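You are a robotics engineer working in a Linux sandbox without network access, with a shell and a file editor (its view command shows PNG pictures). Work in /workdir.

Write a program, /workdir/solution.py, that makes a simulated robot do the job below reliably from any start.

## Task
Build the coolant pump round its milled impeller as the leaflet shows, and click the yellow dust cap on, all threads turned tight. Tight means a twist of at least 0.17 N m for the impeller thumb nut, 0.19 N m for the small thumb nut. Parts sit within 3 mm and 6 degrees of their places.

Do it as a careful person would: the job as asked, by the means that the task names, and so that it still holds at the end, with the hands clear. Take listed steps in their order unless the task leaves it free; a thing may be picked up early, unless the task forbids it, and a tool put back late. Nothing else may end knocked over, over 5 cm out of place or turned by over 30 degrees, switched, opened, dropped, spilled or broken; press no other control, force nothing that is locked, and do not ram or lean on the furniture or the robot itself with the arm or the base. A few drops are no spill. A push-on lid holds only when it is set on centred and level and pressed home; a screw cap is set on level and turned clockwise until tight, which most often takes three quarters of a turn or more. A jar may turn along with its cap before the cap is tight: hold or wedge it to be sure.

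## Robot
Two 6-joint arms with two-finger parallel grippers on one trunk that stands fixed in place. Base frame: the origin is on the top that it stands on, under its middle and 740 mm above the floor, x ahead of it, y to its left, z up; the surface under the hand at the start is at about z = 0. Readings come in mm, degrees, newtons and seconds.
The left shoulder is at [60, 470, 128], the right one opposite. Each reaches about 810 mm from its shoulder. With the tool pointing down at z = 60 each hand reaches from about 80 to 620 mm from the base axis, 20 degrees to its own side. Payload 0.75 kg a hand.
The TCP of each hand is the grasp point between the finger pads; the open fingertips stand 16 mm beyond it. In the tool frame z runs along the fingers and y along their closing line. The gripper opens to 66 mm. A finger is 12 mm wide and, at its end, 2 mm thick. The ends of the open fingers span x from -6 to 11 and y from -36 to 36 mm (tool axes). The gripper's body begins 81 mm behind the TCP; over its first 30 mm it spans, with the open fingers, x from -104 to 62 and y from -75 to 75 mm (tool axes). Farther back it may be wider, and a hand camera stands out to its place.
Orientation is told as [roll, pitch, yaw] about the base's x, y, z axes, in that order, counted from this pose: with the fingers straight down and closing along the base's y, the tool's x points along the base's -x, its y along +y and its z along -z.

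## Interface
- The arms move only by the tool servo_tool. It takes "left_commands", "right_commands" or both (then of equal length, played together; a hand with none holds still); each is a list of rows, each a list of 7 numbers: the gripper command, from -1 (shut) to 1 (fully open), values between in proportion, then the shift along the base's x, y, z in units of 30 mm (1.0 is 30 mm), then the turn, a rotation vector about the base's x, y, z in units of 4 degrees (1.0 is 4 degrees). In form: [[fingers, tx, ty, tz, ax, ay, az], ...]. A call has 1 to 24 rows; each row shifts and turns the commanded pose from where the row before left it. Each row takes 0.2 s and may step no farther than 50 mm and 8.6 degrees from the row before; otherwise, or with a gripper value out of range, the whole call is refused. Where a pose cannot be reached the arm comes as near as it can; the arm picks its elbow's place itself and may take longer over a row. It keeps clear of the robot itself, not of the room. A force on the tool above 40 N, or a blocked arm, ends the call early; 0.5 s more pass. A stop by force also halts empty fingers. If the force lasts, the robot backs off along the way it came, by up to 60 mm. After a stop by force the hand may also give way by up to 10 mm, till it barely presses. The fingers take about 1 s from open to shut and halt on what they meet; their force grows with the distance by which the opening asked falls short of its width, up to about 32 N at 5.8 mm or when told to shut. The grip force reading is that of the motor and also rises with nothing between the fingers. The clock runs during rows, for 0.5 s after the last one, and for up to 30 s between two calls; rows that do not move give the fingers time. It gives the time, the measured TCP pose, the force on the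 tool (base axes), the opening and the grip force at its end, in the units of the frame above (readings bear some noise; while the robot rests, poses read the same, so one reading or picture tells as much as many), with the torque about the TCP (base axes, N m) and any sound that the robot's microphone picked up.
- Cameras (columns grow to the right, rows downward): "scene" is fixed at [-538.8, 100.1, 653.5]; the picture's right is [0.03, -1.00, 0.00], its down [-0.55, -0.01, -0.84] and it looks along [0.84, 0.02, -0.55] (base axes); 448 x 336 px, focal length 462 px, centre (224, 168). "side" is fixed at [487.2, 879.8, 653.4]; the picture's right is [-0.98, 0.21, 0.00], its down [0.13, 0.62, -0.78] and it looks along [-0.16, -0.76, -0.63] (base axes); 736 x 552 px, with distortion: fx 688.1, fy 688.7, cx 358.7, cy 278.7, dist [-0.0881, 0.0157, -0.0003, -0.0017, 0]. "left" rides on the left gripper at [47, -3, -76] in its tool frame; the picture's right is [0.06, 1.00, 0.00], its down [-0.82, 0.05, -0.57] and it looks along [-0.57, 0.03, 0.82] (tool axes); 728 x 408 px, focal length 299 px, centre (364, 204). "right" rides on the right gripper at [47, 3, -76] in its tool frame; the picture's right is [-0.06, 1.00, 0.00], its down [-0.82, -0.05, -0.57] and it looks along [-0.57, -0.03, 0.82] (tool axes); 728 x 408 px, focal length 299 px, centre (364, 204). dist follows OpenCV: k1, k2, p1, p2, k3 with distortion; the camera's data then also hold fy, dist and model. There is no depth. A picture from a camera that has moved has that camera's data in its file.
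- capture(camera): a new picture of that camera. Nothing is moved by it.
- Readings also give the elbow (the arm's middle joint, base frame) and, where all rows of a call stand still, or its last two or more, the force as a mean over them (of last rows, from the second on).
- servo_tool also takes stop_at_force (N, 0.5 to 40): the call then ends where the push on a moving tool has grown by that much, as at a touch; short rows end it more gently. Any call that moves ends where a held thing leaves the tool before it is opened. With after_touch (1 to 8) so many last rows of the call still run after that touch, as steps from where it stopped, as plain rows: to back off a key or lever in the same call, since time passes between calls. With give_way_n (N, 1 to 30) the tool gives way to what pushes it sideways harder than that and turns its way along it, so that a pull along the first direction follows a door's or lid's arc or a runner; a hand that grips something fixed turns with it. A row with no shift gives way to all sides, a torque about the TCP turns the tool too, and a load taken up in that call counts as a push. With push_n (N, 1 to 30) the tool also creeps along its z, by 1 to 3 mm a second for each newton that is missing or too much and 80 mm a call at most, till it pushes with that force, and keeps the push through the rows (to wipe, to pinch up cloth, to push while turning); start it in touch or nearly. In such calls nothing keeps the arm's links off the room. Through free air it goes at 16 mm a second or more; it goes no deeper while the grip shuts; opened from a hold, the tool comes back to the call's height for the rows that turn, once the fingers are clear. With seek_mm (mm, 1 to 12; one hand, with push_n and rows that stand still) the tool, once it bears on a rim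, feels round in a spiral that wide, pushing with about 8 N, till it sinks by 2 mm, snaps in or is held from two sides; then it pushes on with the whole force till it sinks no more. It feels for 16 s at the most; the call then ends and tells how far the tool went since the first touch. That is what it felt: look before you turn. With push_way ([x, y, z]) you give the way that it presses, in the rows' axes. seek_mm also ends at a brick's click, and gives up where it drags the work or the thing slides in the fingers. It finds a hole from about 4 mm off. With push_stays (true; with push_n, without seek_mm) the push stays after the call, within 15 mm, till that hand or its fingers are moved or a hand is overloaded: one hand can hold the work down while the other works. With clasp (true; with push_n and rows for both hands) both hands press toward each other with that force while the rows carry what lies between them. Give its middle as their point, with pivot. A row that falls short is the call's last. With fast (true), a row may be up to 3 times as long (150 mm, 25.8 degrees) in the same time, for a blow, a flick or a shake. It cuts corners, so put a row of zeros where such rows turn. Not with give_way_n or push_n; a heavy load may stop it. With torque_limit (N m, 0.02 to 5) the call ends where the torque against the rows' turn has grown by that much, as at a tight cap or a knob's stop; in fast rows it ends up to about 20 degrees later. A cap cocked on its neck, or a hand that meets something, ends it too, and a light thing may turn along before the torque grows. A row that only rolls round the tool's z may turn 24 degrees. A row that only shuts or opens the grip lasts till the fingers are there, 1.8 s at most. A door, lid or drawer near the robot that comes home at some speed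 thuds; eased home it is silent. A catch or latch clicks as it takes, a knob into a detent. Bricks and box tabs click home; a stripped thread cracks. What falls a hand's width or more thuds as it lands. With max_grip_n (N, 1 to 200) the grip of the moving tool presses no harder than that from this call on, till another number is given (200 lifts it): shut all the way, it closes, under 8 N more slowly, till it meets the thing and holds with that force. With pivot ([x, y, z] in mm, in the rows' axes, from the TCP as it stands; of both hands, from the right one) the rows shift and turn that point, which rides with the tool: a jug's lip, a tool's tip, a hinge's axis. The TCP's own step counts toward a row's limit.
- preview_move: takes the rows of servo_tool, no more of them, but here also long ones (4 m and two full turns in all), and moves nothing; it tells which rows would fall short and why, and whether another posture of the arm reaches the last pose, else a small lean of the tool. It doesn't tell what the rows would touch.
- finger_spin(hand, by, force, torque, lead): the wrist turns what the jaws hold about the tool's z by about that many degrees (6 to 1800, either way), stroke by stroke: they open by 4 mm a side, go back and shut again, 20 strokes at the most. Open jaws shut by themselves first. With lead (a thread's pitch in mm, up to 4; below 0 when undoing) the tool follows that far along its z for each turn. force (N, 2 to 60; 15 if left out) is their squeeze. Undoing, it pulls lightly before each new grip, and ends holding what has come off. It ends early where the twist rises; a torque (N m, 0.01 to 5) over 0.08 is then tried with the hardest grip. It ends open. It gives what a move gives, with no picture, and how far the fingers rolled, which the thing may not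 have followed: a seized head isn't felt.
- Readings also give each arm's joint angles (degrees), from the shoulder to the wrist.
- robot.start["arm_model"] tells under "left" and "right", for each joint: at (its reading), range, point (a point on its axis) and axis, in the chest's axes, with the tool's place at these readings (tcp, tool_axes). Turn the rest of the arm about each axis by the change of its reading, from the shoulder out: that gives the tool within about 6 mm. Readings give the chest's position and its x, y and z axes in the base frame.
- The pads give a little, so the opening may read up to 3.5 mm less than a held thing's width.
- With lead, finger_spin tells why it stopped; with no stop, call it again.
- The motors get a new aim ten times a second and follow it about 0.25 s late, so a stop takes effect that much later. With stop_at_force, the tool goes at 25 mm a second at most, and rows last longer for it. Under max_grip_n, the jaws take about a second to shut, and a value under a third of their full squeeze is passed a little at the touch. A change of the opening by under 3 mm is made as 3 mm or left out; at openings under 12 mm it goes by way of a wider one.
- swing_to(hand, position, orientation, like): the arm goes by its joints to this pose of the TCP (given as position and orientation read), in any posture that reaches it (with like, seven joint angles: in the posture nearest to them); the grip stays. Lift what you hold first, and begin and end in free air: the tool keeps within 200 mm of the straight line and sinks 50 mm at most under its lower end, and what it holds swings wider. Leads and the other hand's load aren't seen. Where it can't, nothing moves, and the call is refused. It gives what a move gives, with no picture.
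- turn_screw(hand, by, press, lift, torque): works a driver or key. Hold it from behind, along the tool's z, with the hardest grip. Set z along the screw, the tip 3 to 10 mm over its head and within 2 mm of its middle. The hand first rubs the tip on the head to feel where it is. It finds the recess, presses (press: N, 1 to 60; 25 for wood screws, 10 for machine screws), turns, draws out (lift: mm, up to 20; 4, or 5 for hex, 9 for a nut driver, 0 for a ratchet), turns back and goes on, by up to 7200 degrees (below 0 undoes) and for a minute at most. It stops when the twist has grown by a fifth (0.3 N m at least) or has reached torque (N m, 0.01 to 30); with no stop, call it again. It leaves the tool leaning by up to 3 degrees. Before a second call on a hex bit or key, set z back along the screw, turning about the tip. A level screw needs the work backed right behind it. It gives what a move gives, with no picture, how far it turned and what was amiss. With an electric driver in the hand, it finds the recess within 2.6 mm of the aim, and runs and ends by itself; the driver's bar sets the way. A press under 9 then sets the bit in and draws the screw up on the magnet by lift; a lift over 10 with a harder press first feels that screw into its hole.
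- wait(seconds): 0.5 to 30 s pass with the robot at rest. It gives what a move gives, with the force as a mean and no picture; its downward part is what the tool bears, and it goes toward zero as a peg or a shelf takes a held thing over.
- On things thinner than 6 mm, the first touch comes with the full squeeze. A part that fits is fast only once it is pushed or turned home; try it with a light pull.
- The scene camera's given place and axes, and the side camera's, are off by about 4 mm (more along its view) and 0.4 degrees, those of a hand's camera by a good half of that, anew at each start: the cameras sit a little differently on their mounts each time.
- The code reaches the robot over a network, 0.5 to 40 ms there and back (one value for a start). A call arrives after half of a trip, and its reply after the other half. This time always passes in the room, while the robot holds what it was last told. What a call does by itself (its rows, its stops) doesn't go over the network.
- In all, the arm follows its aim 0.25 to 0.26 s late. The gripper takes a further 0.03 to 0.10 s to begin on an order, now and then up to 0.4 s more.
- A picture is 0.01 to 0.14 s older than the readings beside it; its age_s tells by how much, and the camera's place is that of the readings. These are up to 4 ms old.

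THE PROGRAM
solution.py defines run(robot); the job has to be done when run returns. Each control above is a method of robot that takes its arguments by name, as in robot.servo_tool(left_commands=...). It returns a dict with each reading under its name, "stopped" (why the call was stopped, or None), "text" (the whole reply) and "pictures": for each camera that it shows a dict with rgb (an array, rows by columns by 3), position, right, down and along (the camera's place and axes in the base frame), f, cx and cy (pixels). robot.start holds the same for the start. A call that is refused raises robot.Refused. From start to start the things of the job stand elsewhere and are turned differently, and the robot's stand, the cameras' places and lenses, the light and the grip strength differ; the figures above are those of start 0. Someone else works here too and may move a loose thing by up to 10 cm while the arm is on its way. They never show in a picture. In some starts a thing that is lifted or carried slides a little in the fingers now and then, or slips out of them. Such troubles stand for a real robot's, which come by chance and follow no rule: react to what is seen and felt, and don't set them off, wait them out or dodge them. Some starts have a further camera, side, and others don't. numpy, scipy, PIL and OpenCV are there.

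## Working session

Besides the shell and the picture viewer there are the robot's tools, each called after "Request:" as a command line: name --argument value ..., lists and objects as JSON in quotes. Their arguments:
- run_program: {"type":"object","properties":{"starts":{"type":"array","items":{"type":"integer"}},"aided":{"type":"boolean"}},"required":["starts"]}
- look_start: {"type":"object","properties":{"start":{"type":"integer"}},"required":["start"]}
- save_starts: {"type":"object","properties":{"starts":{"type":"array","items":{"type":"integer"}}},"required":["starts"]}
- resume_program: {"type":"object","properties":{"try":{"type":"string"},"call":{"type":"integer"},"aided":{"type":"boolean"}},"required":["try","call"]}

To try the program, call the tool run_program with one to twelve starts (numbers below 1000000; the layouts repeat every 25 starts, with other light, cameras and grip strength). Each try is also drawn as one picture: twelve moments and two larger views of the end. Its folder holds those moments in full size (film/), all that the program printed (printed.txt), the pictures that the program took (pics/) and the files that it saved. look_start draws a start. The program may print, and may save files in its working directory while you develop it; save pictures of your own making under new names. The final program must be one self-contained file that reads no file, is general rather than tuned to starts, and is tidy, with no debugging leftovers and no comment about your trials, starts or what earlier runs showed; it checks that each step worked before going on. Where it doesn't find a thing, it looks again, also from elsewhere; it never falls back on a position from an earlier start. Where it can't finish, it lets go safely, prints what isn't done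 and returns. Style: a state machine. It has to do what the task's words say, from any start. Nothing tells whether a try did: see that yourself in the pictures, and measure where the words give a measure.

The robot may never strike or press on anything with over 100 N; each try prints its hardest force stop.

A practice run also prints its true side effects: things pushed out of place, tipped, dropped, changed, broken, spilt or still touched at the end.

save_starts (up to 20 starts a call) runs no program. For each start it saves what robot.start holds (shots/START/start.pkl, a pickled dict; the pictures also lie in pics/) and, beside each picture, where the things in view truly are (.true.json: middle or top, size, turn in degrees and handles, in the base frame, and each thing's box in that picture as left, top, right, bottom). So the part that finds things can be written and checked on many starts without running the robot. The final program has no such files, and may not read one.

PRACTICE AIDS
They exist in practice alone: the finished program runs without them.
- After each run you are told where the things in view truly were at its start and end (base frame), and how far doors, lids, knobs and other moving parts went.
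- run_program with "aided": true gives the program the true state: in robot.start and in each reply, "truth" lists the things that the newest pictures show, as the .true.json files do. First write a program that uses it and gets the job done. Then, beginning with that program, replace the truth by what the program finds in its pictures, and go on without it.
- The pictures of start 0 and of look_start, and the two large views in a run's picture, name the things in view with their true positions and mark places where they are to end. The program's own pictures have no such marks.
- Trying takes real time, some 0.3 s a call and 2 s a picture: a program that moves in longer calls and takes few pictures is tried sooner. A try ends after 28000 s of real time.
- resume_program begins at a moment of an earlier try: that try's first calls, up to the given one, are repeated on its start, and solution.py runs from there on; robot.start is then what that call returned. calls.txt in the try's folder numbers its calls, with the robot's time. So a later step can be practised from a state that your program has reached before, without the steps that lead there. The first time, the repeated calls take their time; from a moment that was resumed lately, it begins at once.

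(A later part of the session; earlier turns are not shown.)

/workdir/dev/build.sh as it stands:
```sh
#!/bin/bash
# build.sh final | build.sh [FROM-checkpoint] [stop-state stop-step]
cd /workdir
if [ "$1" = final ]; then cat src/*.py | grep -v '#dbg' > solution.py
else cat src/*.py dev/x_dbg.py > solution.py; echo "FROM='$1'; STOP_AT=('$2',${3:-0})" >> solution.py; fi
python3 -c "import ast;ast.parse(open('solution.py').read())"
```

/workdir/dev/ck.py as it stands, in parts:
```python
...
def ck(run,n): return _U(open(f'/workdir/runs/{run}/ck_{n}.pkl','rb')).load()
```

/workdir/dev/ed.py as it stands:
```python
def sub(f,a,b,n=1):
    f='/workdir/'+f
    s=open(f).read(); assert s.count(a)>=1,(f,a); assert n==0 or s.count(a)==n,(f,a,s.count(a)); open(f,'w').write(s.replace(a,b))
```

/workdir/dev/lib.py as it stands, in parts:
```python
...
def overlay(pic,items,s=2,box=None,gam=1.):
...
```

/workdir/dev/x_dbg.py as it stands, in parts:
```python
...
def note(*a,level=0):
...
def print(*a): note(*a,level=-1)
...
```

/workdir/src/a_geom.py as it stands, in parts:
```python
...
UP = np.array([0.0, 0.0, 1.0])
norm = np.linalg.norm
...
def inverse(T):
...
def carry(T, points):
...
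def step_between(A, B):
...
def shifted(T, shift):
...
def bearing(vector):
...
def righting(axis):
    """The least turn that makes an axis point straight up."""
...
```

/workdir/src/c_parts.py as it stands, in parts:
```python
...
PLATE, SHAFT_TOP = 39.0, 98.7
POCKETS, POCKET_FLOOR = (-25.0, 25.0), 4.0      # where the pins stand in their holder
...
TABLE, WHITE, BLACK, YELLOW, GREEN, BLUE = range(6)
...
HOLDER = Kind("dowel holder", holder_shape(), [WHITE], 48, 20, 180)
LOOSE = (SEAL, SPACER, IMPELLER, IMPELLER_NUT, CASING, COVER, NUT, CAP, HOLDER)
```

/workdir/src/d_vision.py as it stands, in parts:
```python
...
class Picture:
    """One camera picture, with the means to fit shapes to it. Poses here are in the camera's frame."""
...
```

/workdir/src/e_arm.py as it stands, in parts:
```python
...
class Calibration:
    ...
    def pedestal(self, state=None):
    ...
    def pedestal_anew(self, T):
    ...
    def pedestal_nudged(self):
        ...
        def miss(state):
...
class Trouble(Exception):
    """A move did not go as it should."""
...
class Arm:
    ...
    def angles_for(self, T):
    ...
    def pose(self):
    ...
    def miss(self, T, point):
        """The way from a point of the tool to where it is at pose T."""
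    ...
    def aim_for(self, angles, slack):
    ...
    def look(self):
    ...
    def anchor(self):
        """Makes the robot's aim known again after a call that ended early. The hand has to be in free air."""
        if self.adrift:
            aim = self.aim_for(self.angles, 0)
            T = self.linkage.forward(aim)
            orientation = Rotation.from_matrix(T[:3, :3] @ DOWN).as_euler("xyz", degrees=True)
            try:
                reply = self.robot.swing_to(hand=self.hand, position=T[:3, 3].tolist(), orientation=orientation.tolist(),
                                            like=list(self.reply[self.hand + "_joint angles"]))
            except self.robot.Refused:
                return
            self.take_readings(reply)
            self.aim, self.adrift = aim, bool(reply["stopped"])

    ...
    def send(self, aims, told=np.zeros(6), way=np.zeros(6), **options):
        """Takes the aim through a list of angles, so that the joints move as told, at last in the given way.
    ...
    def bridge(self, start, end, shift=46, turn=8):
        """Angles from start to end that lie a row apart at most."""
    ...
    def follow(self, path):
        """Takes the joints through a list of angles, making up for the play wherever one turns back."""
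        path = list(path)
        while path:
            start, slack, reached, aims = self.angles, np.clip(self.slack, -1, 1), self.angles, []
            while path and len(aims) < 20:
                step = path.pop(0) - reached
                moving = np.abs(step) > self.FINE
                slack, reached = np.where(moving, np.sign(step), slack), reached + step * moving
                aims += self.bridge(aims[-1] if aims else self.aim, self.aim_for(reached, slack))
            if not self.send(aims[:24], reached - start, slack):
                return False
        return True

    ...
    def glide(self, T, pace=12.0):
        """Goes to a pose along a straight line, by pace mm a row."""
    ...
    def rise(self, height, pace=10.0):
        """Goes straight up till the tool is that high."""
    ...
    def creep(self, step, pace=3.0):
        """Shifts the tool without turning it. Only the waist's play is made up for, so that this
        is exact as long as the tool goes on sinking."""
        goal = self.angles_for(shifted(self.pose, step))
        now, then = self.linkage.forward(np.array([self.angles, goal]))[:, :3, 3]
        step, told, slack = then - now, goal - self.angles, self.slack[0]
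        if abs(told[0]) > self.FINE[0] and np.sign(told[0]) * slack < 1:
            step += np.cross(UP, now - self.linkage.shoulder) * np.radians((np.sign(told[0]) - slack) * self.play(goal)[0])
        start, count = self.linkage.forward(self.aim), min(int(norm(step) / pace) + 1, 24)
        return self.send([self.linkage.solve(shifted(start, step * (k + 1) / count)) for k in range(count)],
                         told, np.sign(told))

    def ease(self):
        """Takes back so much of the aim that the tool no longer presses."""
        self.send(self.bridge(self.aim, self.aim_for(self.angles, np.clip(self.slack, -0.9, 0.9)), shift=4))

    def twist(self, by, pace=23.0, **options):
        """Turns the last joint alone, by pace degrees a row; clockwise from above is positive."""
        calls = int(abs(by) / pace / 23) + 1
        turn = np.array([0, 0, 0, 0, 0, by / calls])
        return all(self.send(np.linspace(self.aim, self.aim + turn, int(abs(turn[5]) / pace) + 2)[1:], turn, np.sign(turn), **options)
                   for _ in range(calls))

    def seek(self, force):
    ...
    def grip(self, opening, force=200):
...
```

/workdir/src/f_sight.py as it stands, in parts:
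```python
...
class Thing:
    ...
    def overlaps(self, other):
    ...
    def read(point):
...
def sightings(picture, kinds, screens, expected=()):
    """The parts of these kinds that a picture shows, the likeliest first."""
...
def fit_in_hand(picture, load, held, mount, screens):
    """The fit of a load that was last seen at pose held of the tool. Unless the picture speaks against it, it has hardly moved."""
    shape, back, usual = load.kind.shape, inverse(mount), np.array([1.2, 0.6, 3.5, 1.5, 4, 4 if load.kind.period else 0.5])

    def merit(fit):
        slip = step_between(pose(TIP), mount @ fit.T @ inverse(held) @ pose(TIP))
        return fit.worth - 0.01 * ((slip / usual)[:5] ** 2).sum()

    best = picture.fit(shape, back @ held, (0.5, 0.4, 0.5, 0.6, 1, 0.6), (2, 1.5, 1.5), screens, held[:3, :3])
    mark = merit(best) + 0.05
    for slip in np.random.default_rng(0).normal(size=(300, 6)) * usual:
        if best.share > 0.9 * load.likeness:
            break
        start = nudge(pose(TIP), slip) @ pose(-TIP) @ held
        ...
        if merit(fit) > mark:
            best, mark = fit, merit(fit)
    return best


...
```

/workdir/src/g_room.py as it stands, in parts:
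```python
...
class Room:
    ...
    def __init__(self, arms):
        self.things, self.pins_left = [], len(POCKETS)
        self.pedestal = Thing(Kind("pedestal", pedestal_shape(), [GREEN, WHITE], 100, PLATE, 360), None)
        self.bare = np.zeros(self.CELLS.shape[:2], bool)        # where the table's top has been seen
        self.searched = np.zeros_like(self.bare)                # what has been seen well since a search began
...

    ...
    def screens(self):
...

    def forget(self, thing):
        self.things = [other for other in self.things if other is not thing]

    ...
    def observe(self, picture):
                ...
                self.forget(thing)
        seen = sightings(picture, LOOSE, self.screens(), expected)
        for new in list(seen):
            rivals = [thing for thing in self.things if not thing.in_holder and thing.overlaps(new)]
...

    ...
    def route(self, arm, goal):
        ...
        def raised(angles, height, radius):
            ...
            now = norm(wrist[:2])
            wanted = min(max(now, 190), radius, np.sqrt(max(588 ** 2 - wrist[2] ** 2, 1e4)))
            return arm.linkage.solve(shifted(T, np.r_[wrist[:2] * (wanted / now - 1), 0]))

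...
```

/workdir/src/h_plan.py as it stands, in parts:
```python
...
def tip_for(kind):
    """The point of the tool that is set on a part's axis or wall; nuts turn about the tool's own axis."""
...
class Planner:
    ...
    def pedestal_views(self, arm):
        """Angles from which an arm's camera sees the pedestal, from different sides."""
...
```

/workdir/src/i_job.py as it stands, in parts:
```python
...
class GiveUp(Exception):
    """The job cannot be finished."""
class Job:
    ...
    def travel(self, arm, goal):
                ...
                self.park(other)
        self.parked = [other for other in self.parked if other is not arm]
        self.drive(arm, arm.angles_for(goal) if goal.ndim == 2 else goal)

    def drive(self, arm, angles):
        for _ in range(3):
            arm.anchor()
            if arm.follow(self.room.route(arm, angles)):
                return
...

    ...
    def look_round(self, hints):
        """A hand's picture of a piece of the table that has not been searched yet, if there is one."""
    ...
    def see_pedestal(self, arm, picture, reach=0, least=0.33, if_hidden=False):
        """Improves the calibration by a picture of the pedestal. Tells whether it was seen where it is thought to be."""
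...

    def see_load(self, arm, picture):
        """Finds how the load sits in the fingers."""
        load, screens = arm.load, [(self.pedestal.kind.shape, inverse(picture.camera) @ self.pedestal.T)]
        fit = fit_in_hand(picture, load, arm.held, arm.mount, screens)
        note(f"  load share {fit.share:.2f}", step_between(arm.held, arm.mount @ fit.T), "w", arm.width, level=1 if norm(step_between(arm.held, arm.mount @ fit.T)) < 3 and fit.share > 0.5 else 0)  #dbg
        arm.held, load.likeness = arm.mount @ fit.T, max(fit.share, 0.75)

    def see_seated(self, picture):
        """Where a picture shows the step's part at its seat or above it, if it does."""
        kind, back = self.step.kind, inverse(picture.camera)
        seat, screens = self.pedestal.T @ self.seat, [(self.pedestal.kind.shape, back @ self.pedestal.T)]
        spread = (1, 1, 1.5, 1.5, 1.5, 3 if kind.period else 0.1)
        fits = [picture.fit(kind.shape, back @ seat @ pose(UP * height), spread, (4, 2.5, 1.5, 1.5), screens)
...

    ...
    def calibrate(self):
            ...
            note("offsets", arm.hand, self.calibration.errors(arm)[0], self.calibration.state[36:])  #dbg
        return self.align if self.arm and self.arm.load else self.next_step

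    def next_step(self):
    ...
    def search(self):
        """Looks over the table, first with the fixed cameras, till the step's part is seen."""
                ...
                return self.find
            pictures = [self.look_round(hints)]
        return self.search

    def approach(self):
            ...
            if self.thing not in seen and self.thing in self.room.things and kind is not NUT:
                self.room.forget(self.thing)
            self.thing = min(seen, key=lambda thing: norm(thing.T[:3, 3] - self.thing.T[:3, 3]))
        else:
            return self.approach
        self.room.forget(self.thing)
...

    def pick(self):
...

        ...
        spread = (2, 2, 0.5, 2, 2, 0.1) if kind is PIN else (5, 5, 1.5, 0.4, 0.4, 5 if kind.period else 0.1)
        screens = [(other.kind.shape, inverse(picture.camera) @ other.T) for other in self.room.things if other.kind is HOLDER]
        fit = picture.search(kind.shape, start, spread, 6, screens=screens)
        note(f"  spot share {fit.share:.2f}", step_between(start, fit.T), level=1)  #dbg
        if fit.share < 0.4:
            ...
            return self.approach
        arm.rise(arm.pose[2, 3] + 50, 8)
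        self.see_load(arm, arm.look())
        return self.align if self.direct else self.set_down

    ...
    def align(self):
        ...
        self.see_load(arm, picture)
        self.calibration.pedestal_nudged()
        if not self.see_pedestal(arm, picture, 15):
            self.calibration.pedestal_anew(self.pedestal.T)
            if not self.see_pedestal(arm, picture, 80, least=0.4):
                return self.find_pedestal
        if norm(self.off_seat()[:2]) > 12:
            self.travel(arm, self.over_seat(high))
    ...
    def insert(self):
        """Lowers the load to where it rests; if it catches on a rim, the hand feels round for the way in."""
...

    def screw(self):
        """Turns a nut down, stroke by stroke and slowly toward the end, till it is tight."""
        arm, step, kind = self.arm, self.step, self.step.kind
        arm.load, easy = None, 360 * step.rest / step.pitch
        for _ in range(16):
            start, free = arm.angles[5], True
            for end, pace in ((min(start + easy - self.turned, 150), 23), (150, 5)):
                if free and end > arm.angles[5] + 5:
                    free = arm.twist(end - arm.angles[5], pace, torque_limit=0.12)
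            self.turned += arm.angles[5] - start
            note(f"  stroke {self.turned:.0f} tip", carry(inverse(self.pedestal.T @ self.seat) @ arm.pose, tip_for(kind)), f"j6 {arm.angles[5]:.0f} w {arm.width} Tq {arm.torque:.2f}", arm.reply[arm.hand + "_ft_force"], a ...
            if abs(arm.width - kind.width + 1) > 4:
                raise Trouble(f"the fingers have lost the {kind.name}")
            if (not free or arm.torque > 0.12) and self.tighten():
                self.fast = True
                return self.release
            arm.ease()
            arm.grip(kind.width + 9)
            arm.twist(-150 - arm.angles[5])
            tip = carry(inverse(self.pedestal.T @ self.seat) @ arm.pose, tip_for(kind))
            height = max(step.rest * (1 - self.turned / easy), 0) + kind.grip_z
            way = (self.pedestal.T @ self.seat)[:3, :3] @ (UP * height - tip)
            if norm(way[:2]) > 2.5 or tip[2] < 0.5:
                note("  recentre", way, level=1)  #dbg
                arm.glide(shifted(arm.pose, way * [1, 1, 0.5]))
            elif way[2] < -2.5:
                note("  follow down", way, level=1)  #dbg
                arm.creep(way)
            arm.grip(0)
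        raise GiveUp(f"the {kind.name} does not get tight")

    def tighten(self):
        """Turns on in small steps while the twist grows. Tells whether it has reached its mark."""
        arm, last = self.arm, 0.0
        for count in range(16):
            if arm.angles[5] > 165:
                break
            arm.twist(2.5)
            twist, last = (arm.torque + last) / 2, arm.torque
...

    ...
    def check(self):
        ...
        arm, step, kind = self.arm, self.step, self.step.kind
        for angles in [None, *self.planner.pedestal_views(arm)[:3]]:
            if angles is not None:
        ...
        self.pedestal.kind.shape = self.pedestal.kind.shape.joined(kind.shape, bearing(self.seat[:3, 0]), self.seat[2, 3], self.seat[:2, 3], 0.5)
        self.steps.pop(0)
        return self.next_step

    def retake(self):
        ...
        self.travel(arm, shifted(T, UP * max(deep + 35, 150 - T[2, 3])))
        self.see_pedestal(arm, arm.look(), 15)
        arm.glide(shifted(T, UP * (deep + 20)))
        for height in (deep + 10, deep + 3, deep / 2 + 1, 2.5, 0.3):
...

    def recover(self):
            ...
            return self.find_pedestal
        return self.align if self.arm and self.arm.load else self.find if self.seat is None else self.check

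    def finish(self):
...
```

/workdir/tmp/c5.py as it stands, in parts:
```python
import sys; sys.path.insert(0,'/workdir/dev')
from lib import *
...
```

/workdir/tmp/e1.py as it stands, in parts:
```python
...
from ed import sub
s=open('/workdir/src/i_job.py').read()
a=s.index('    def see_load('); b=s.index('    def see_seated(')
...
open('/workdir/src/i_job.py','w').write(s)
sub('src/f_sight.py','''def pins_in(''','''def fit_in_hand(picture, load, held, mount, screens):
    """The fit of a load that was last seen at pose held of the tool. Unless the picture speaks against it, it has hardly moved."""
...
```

View /workdir/tmp/v.png

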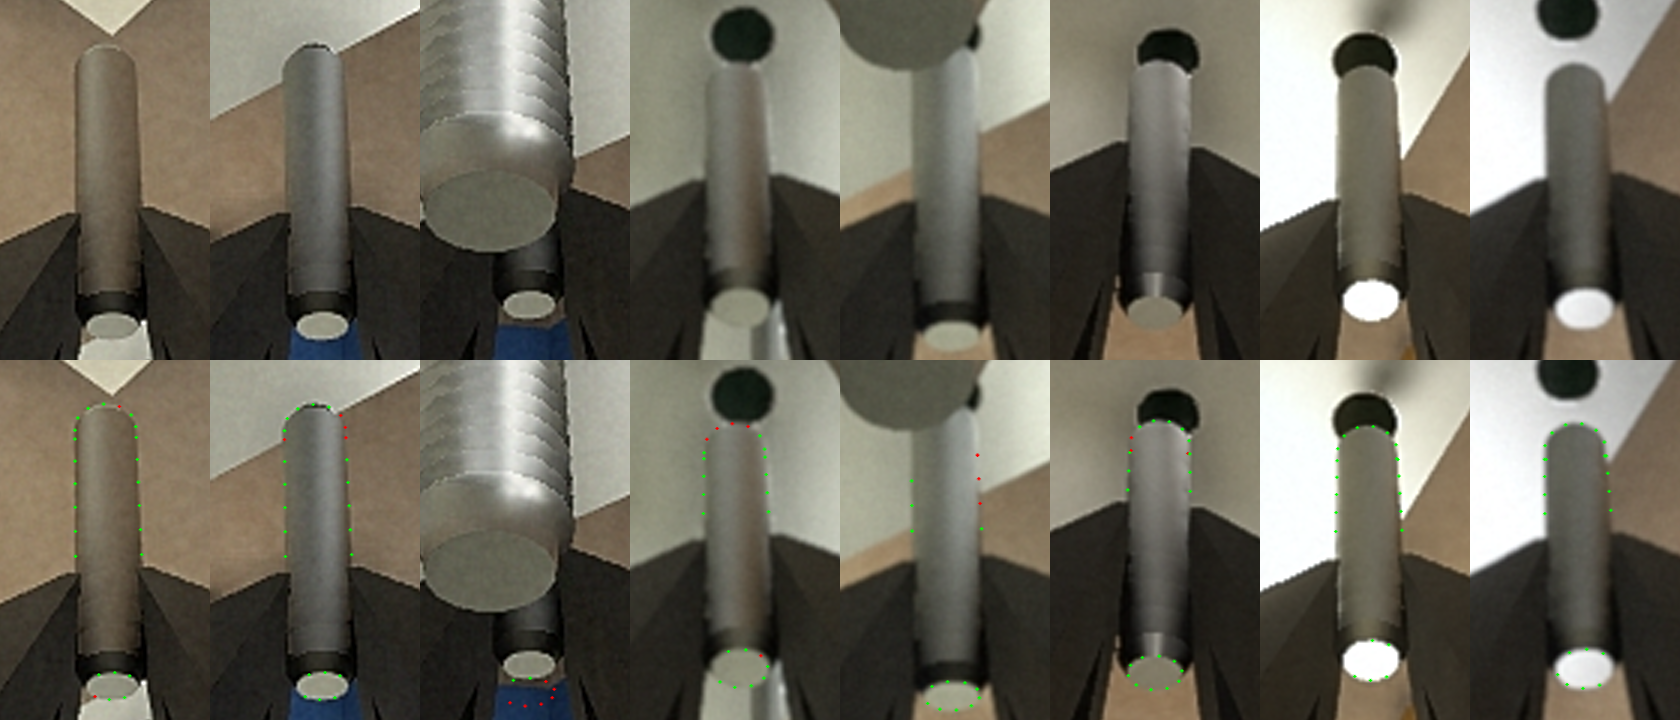

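```bash
cd /workdir; cat > tmp/e2.py <<'E'
import sys; sys.path.insert(0,'/workdir/dev')
from ed import sub
# in-hand fit
sub('src/f_sight.py','np.array([1.2, 0.6, 3.5,','np.array([1.0, 0.6, 3.5,')
sub('src/f_sight.py','fit.worth - 0.01 * ((slip','fit.worth - 0.02 * ((slip')
sub('src/f_sight.py','mark = merit(best) + 0.05','mark = max(merit(best) + 0.05, 0.25)')
sub('src/g_room.py','''    def forget(self, thing):''','''    def hiding(self, picture):
        """What may hide a part that is being handled, in a camera's frame."""
        holders = [thing for thing in self.things if thing.kind is HOLDER]
        return [(thing.kind.shape, inverse(picture.camera) @ thing.T) for thing in [self.pedestal, *holders]]

    def forget(self, thing):''')
sub('src/i_job.py','''        load, screens = arm.load, [(self.pedestal.kind.shape, inverse(picture.camera) @ self.pedestal.T)]
        fit = fit_in_hand(picture, load, arm.held, arm.mount, screens)
''','''        fit = fit_in_hand(picture, arm.load, arm.held, arm.mount, self.room.hiding(picture))
''')
sub('src/i_job.py','arm.held, load.likeness = arm.mount','arm.held, arm.load.likeness = arm.mount')
sub('src/i_job.py','''        screens = [(other.kind.shape, inverse(picture.camera) @ other.T) for other in self.room.things if other.kind is HOLDER]
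        fit = picture.search(kind.shape, start, spread, 6, screens=screens)
''','''        fit = picture.search(kind.shape, start, spread, 6, screens=self.room.hiding(picture))
''')
sub('src/i_job.py','''        seat, screens = self.pedestal.T @ self.seat, [(self.pedestal.kind.shape, back @ self.pedestal.T)]
''','''        seat, screens = self.pedestal.T @ self.seat, self.room.hiding(picture)
''')
# aim tracking
sub('src/e_arm.py','"""Makes the robot\'s aim known again after a call that ended early. The hand has to be in free air."""','"""Makes the robot\'s aim known again after a call that ended early, without moving the arm."""')
sub('src/e_arm.py','''        path = list(path)
        while path:''','''        self.anchor()
        path = list(path)
        while path:''')
sub('src/e_arm.py','''        goal = self.angles_for(shifted(self.pose, step))
''','''        self.anchor()
        goal = self.angles_for(shifted(self.pose, step))
''')
sub('src/e_arm.py','''    def ease(self):
        """Takes back so much of the aim that the tool no longer presses."""
        self.send(self.bridge(self.aim, self.aim_for(self.angles, np.clip(self.slack, -0.9, 0.9)), shift=4))
''','''    def ease(self, slack=0.9):
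        """Takes back so much of the aim that the tool no longer presses."""
        self.anchor()
        self.send(self.bridge(self.aim, self.aim_for(self.angles, np.clip(self.slack, -slack, slack)), shift=4))
''')
sub('src/e_arm.py','''        calls = int(abs(by) / pace / 23) + 1
        turn = np.array([0, 0, 0, 0, 0, by / calls])
        return all(self.send(np.linspace(self.aim, self.aim + turn, int(abs(turn[5]) / pace) + 2)[1:], turn, np.sign(turn), **options)
                   for _ in range(calls))
''','''        self.anchor()
        turn = np.array([0, 0, 0, 0, 0, by])
        return self.send(np.linspace(self.aim, self.aim + turn, int(abs(by) / pace) + 2)[1:], turn, np.sign(turn), **options)
''')
sub('src/i_job.py','''        self.parked = [other for other in self.parked if other is not arm]
        self.drive(''','''        if arm in self.parked:
            self.parked.remove(arm)
            arm.adrift = True       # a stop of the other arm resets this one's aim too
        self.drive(''')
sub('src/i_job.py','''            arm.anchor()
            if arm.follow(''','''            if arm.follow(''')
sub('src/g_room.py','588 ** 2','575 ** 2')
sub('src/i_job.py','''        arm.rise(arm.pose[2, 3] + 50, 8)
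''','''        arm.rise(arm.pose[2, 3] + 24, 8)
        arm.glide(arm.pose @ pose(-30 * UP))
''')
s=open('/workdir/src/i_job.py').read()
a=s.index('    def screw('); b=s.index('    def tighten(')
s=s[:a]+'''    def screw(self):
        """Turns a nut down, stroke by stroke and slowly toward the end, till it is tight."""
        arm, step, kind = self.arm, self.step, self.step.kind
        arm.load, thread = None, 360 * step.rest / step.pitch
        arm.ease(0.5)
        for _ in range(40):
            start, easy = arm.angles[5], thread - 60 - self.turned
            by, pace = (easy, 23) if easy > 5 else (100, 5)
            free = arm.twist(max(min(by, 150 - start), 0), pace, torque_limit=0.12)
            self.turned += arm.angles[5] - start
            note(f"  stroke {self.turned:.0f} tip", carry(inverse(self.pedestal.T @ self.seat) @ arm.pose, tip_for(kind)), f"j6 {arm.angles[5]:.0f} w {arm.width} Tq {arm.torque:.2f}", arm.reply[arm.hand + "_ft_force"], arm.slack, level=1)  #dbg
            if abs(arm.width - kind.width + 1) > 4:
                raise Trouble(f"the fingers have lost the {kind.name}")
            if (not free or arm.torque > 0.12) and self.tighten():
                self.fast = True
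                return self.release
            if not free or arm.angles[5] > 140:
                self.regrip(max(step.rest * (1 - self.turned / thread), 0))
        raise GiveUp(f"the {kind.name} does not get tight")

    def regrip(self, height):
        """Winds the open hand back and takes a nut that stands that high above its seat, upright and on its axis."""
        arm, kind = self.arm, self.step.kind
        arm.ease()
        arm.grip(kind.width + 9)
        arm.twist(-150 - arm.angles[5])
        place = carry(self.pedestal.T @ self.seat, UP * (height + kind.grip_z))
        T = pose(place, righting(-arm.pose[:3, 2]) @ arm.pose[:3, :3]) @ pose(-tip_for(kind))
        way = arm.miss(T, tip_for(kind))
        if norm(way[:2]) > 1.8 or abs(way[2]) > 2.5 or norm(step_between(arm.pose, T)[3:]) > 1.5:
            arm.glide(T)
            note("  recentre", way, arm.miss(T, tip_for(kind)), level=1)  #dbg
        arm.ease(0.3)
        if norm(arm.miss(T, tip_for(kind))) > 6:
            raise Trouble(f"the hand has strayed from the {kind.name}")
        arm.grip(0)

'''+s[b:]
open('/workdir/src/i_job.py','w').write(s)
# pedestal that has moved
sub('src/i_job.py','''    def see_load(self''','''    def track_pedestal(self, arm, picture):
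        """Like see_pedestal, for a pedestal that may have been pushed since it was last seen."""
        self.calibration.pedestal_nudged()
        if self.see_pedestal(arm, picture, 15):
            return True
        self.calibration.pedestal_anew(self.pedestal.T)
        return self.see_pedestal(arm, picture, 80, least=0.4)

    def see_load(self''')
sub('src/i_job.py','''        self.calibration.pedestal_nudged()
        if not self.see_pedestal(arm, picture, 15):
            self.calibration.pedestal_anew(self.pedestal.T)
            if not self.see_pedestal(arm, picture, 80, least=0.4):
                return self.find_pedestal
''','''        if not self.track_pedestal(arm, picture):
            return self.find_pedestal
''')
sub('src/i_job.py','''        for angles in [None, *self.planner.pedestal_views(arm)[:3]]:''','''        tracked = False
        for angles in [None, *self.planner.pedestal_views(arm)[:3]]:''')
sub('src/i_job.py','''            self.calibration.pedestal_nudged()
            T = self.see_seated(picture) if self.see_pedestal(arm, picture, 15) else None
            if T is not None:
                break
        else:
''','''            tracked = self.track_pedestal(arm, picture)
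            T = self.see_seated(picture) if tracked else None
            if T is not None:
                break
        else:
            if not tracked:
                return self.find_pedestal
''')
sub('src/i_job.py','''        return self.align if self.arm and self.arm.load else self.next_step
''','''        return self.carry_on

    def carry_on(self):
        """Takes up the step where it was left."""
        if self.arm and self.arm.load:
            return self.align
        return self.find if self.seat is None else self.check
''')
sub('src/i_job.py','''        return self.align if self.arm and self.arm.load else self.find if self.seat is None else self.check
''','''        return self.carry_on
''')
sub('src/i_job.py','''        self.steps.pop(0)
''','''        self.pedestal.kind.colours = self.pedestal.kind.colours + kind.colours
        self.steps.pop(0)
''')
sub('src/i_job.py','''        self.see_pedestal(arm, arm.look(), 15)
        arm.glide(shifted(T, UP * (deep + 20)))''','''        self.see_pedestal(arm, arm.look(), 15)
        arm.glide(shifted(T, UP * (deep + 20)))''')
E
python3 tmp/e2.py; grep -n "GREEN in kind" src/*.py; ls runs/019_start103/pics | grep -n "scene\|side" | head -20
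```

```text
src/f_sight.py:114:            if GREEN in kind.colours:
src/f_sight.py:122:                found.append(sight(picture, kind, pose(place * [1, 1, 0]), kind.radius * (0.5 + 0.5 * (GREEN in kind.colours))))
5:000_scene.json
6:000_scene.png
7:000_side.json
8:000_side.png
9:006_scene.json
10:006_scene.png
11:007_side.json
12:007_side.png
123:284_scene.json
124:284_scene.png
125:285_side.json
126:285_side.png
259:726_scene.json
260:726_scene.png
261:727_side.json
262:727_side.png
265:731_scene.json
266:731_scene.png
267:732_side.json
268:732_side.png
```

```bash
cd /workdir; cat > tmp/c6.py <<'E'
import sys; sys.path.insert(0,'/workdir/dev')
from ck import *
def fixed(run,f):
    f=f'/workdir/runs/{run}/pics/{f}'; d=json.load(open(f+'.json')); d['rgb']=cv2.imread(f+'.png')[:,:,::-1]; return Picture(d)
_,tr,job,name=ck('019_start103',661)
print([ (t['centre'],t['yaw']) for t in tr if t['name']=='pump pedestal'])
ims=[]
for cols in ([GREEN,WHITE],[GREEN,WHITE,BLUE,YELLOW,BLACK]):
  job.pedestal.kind.colours=cols
  for f in ('726_scene','727_side'):
    p=fixed('019_start103',f); t0=time.time()
    s=sightings(p,[job.pedestal.kind],job.room.fixtures); print(cols,f,[(t.T[:2,3],round(bearing(t.T[:3,0])),round(t.likeness,2)) for t in s],time.time()-t0)
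    if len(cols)>2: ims.append(cv2.resize(overlay(p,[(t.kind.shape,inverse(p.camera)@t.T) for t in s],2),(896,672)))
cv2.imwrite('/workdir/tmp/v.png',np.hstack(ims))
E
python3 tmp/c6.py
```

```text
[([252.0, 70.0, 51.0], -113.0)]
[4, 1] 726_scene [(array([251.48,  76.46]), -112, np.float64(0.35))] 0.9588232040405273
[4, 1] 727_side [(array([253.76,  70.89]), -113, np.float64(0.6))] 2.3192977905273438
[4, 1, 5, 3, 2] 726_scene [] 0.9638359546661377
[4, 1, 5, 3, 2] 727_side [(array([253.76,  70.89]), -113, np.float64(0.74))] 2.286996364593506
```

View /workdir/tmp/v.png

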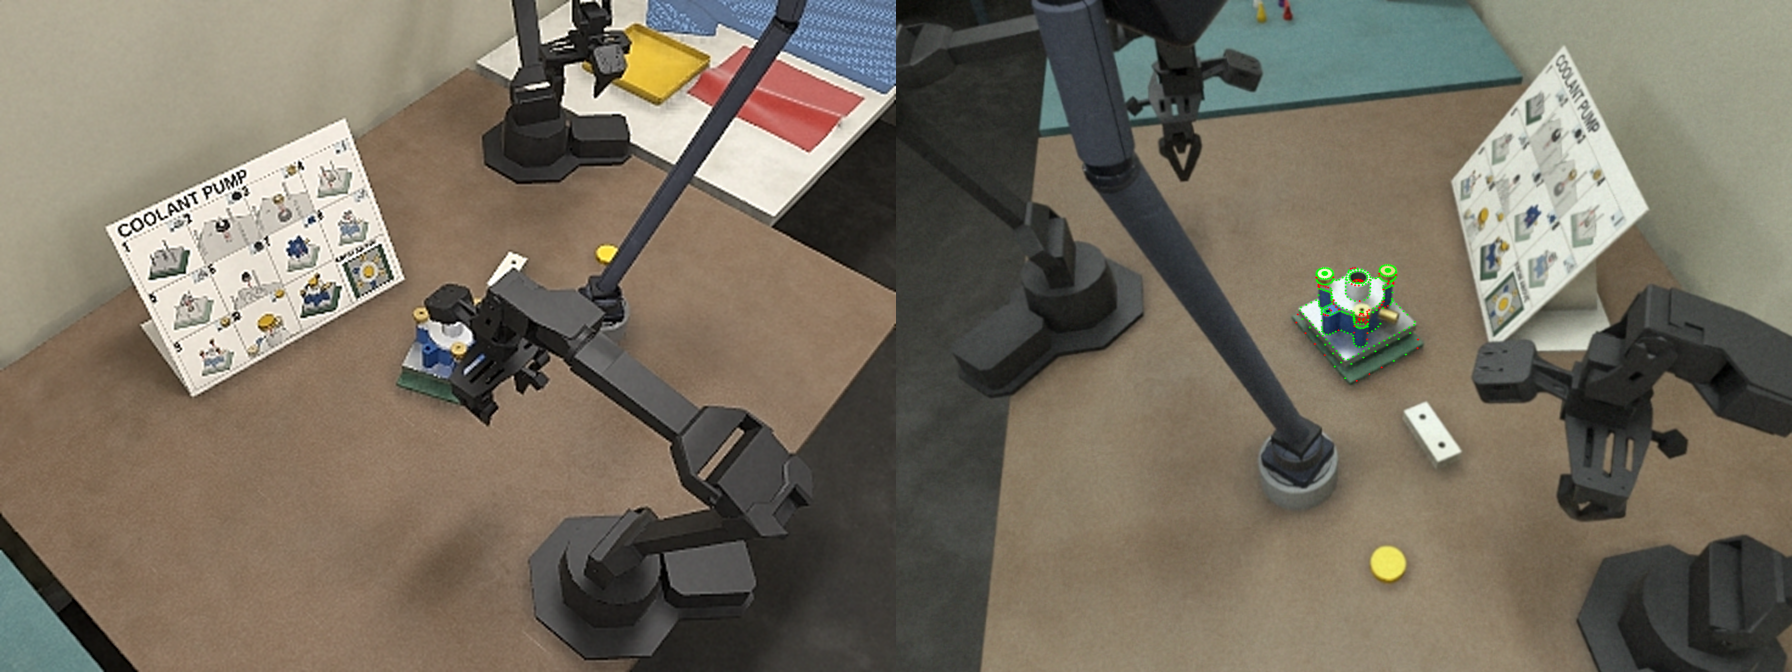

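```bash
cd /workdir; cat > tmp/e3.py <<'E'
import sys; sys.path.insert(0,'/workdir/dev')
from ed import sub
sub('src/g_room.py','''        self.things, self.pins_left = [], len(POCKETS)
''','''        self.things, self.pins_left = [], len(POCKETS)
        self.mirages = []                                       # what seemed to be there from afar, but was not
''')
sub('src/g_room.py','''        seen = sightings(picture, LOOSE, self.screens(), expected)
''','''        seen = [new for new in sightings(picture, LOOSE, self.screens(), expected)
                if not any(new.kind is old.kind and new.overlaps(old) and new.scale < 1.3 * old.scale for old in self.mirages)]
''')
sub('src/i_job.py','''        self.room.forget(self.thing)
        return self.find
''','''        self.room.forget(self.thing)
        self.room.mirages += [self.thing] * (self.thing.scale < 1)
        return self.find
''')
sub('src/i_job.py','''            pictures = [self.look_round(hints)]
        return self.search''','''            pictures = [self.look_round(hints)]
        room.mirages.clear()
        return self.search''')
sub('src/i_job.py','''        self.pedestal.kind.colours = self.pedestal.kind.colours + kind.colours
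''','')
sub('src/g_room.py','[GREEN, WHITE], 100, PLATE','[GREEN, WHITE, BLUE], 100, PLATE')
E
python3 tmp/e3.py; dev/build.sh; ls tmp/*.py | head -50
```

```text
tmp/ba.py
tmp/c1.py
tmp/c2.py
tmp/c3.py
tmp/c4.py
tmp/c5.py
tmp/c6.py
tmp/d1.py
tmp/d2.py
tmp/d3.py
tmp/e1.py
tmp/e2.py
tmp/e3.py
tmp/exp1.py
tmp/fake.py
tmp/fing.py
tmp/fing2.py
tmp/fr.py
tmp/fr2.py
tmp/fr3.py
tmp/fr4.py
tmp/fr5.py
tmp/g1.py
tmp/i1.py
tmp/j1.py
tmp/j2.py
tmp/k1.py
tmp/k2.py
tmp/k3.py
tmp/k4.py
tmp/l1.py
tmp/mont.py
tmp/p1.py
tmp/r1.py
tmp/t1.py
tmp/t10.py
tmp/t11.py
tmp/t12.py
tmp/t13.py
tmp/t14.py
tmp/t15.py
tmp/t2.py
tmp/t3.py
tmp/t4.py
tmp/t5.py
tmp/t6.py
tmp/t7.py
tmp/t8.py
tmp/t9.py
tmp/v1.py
```

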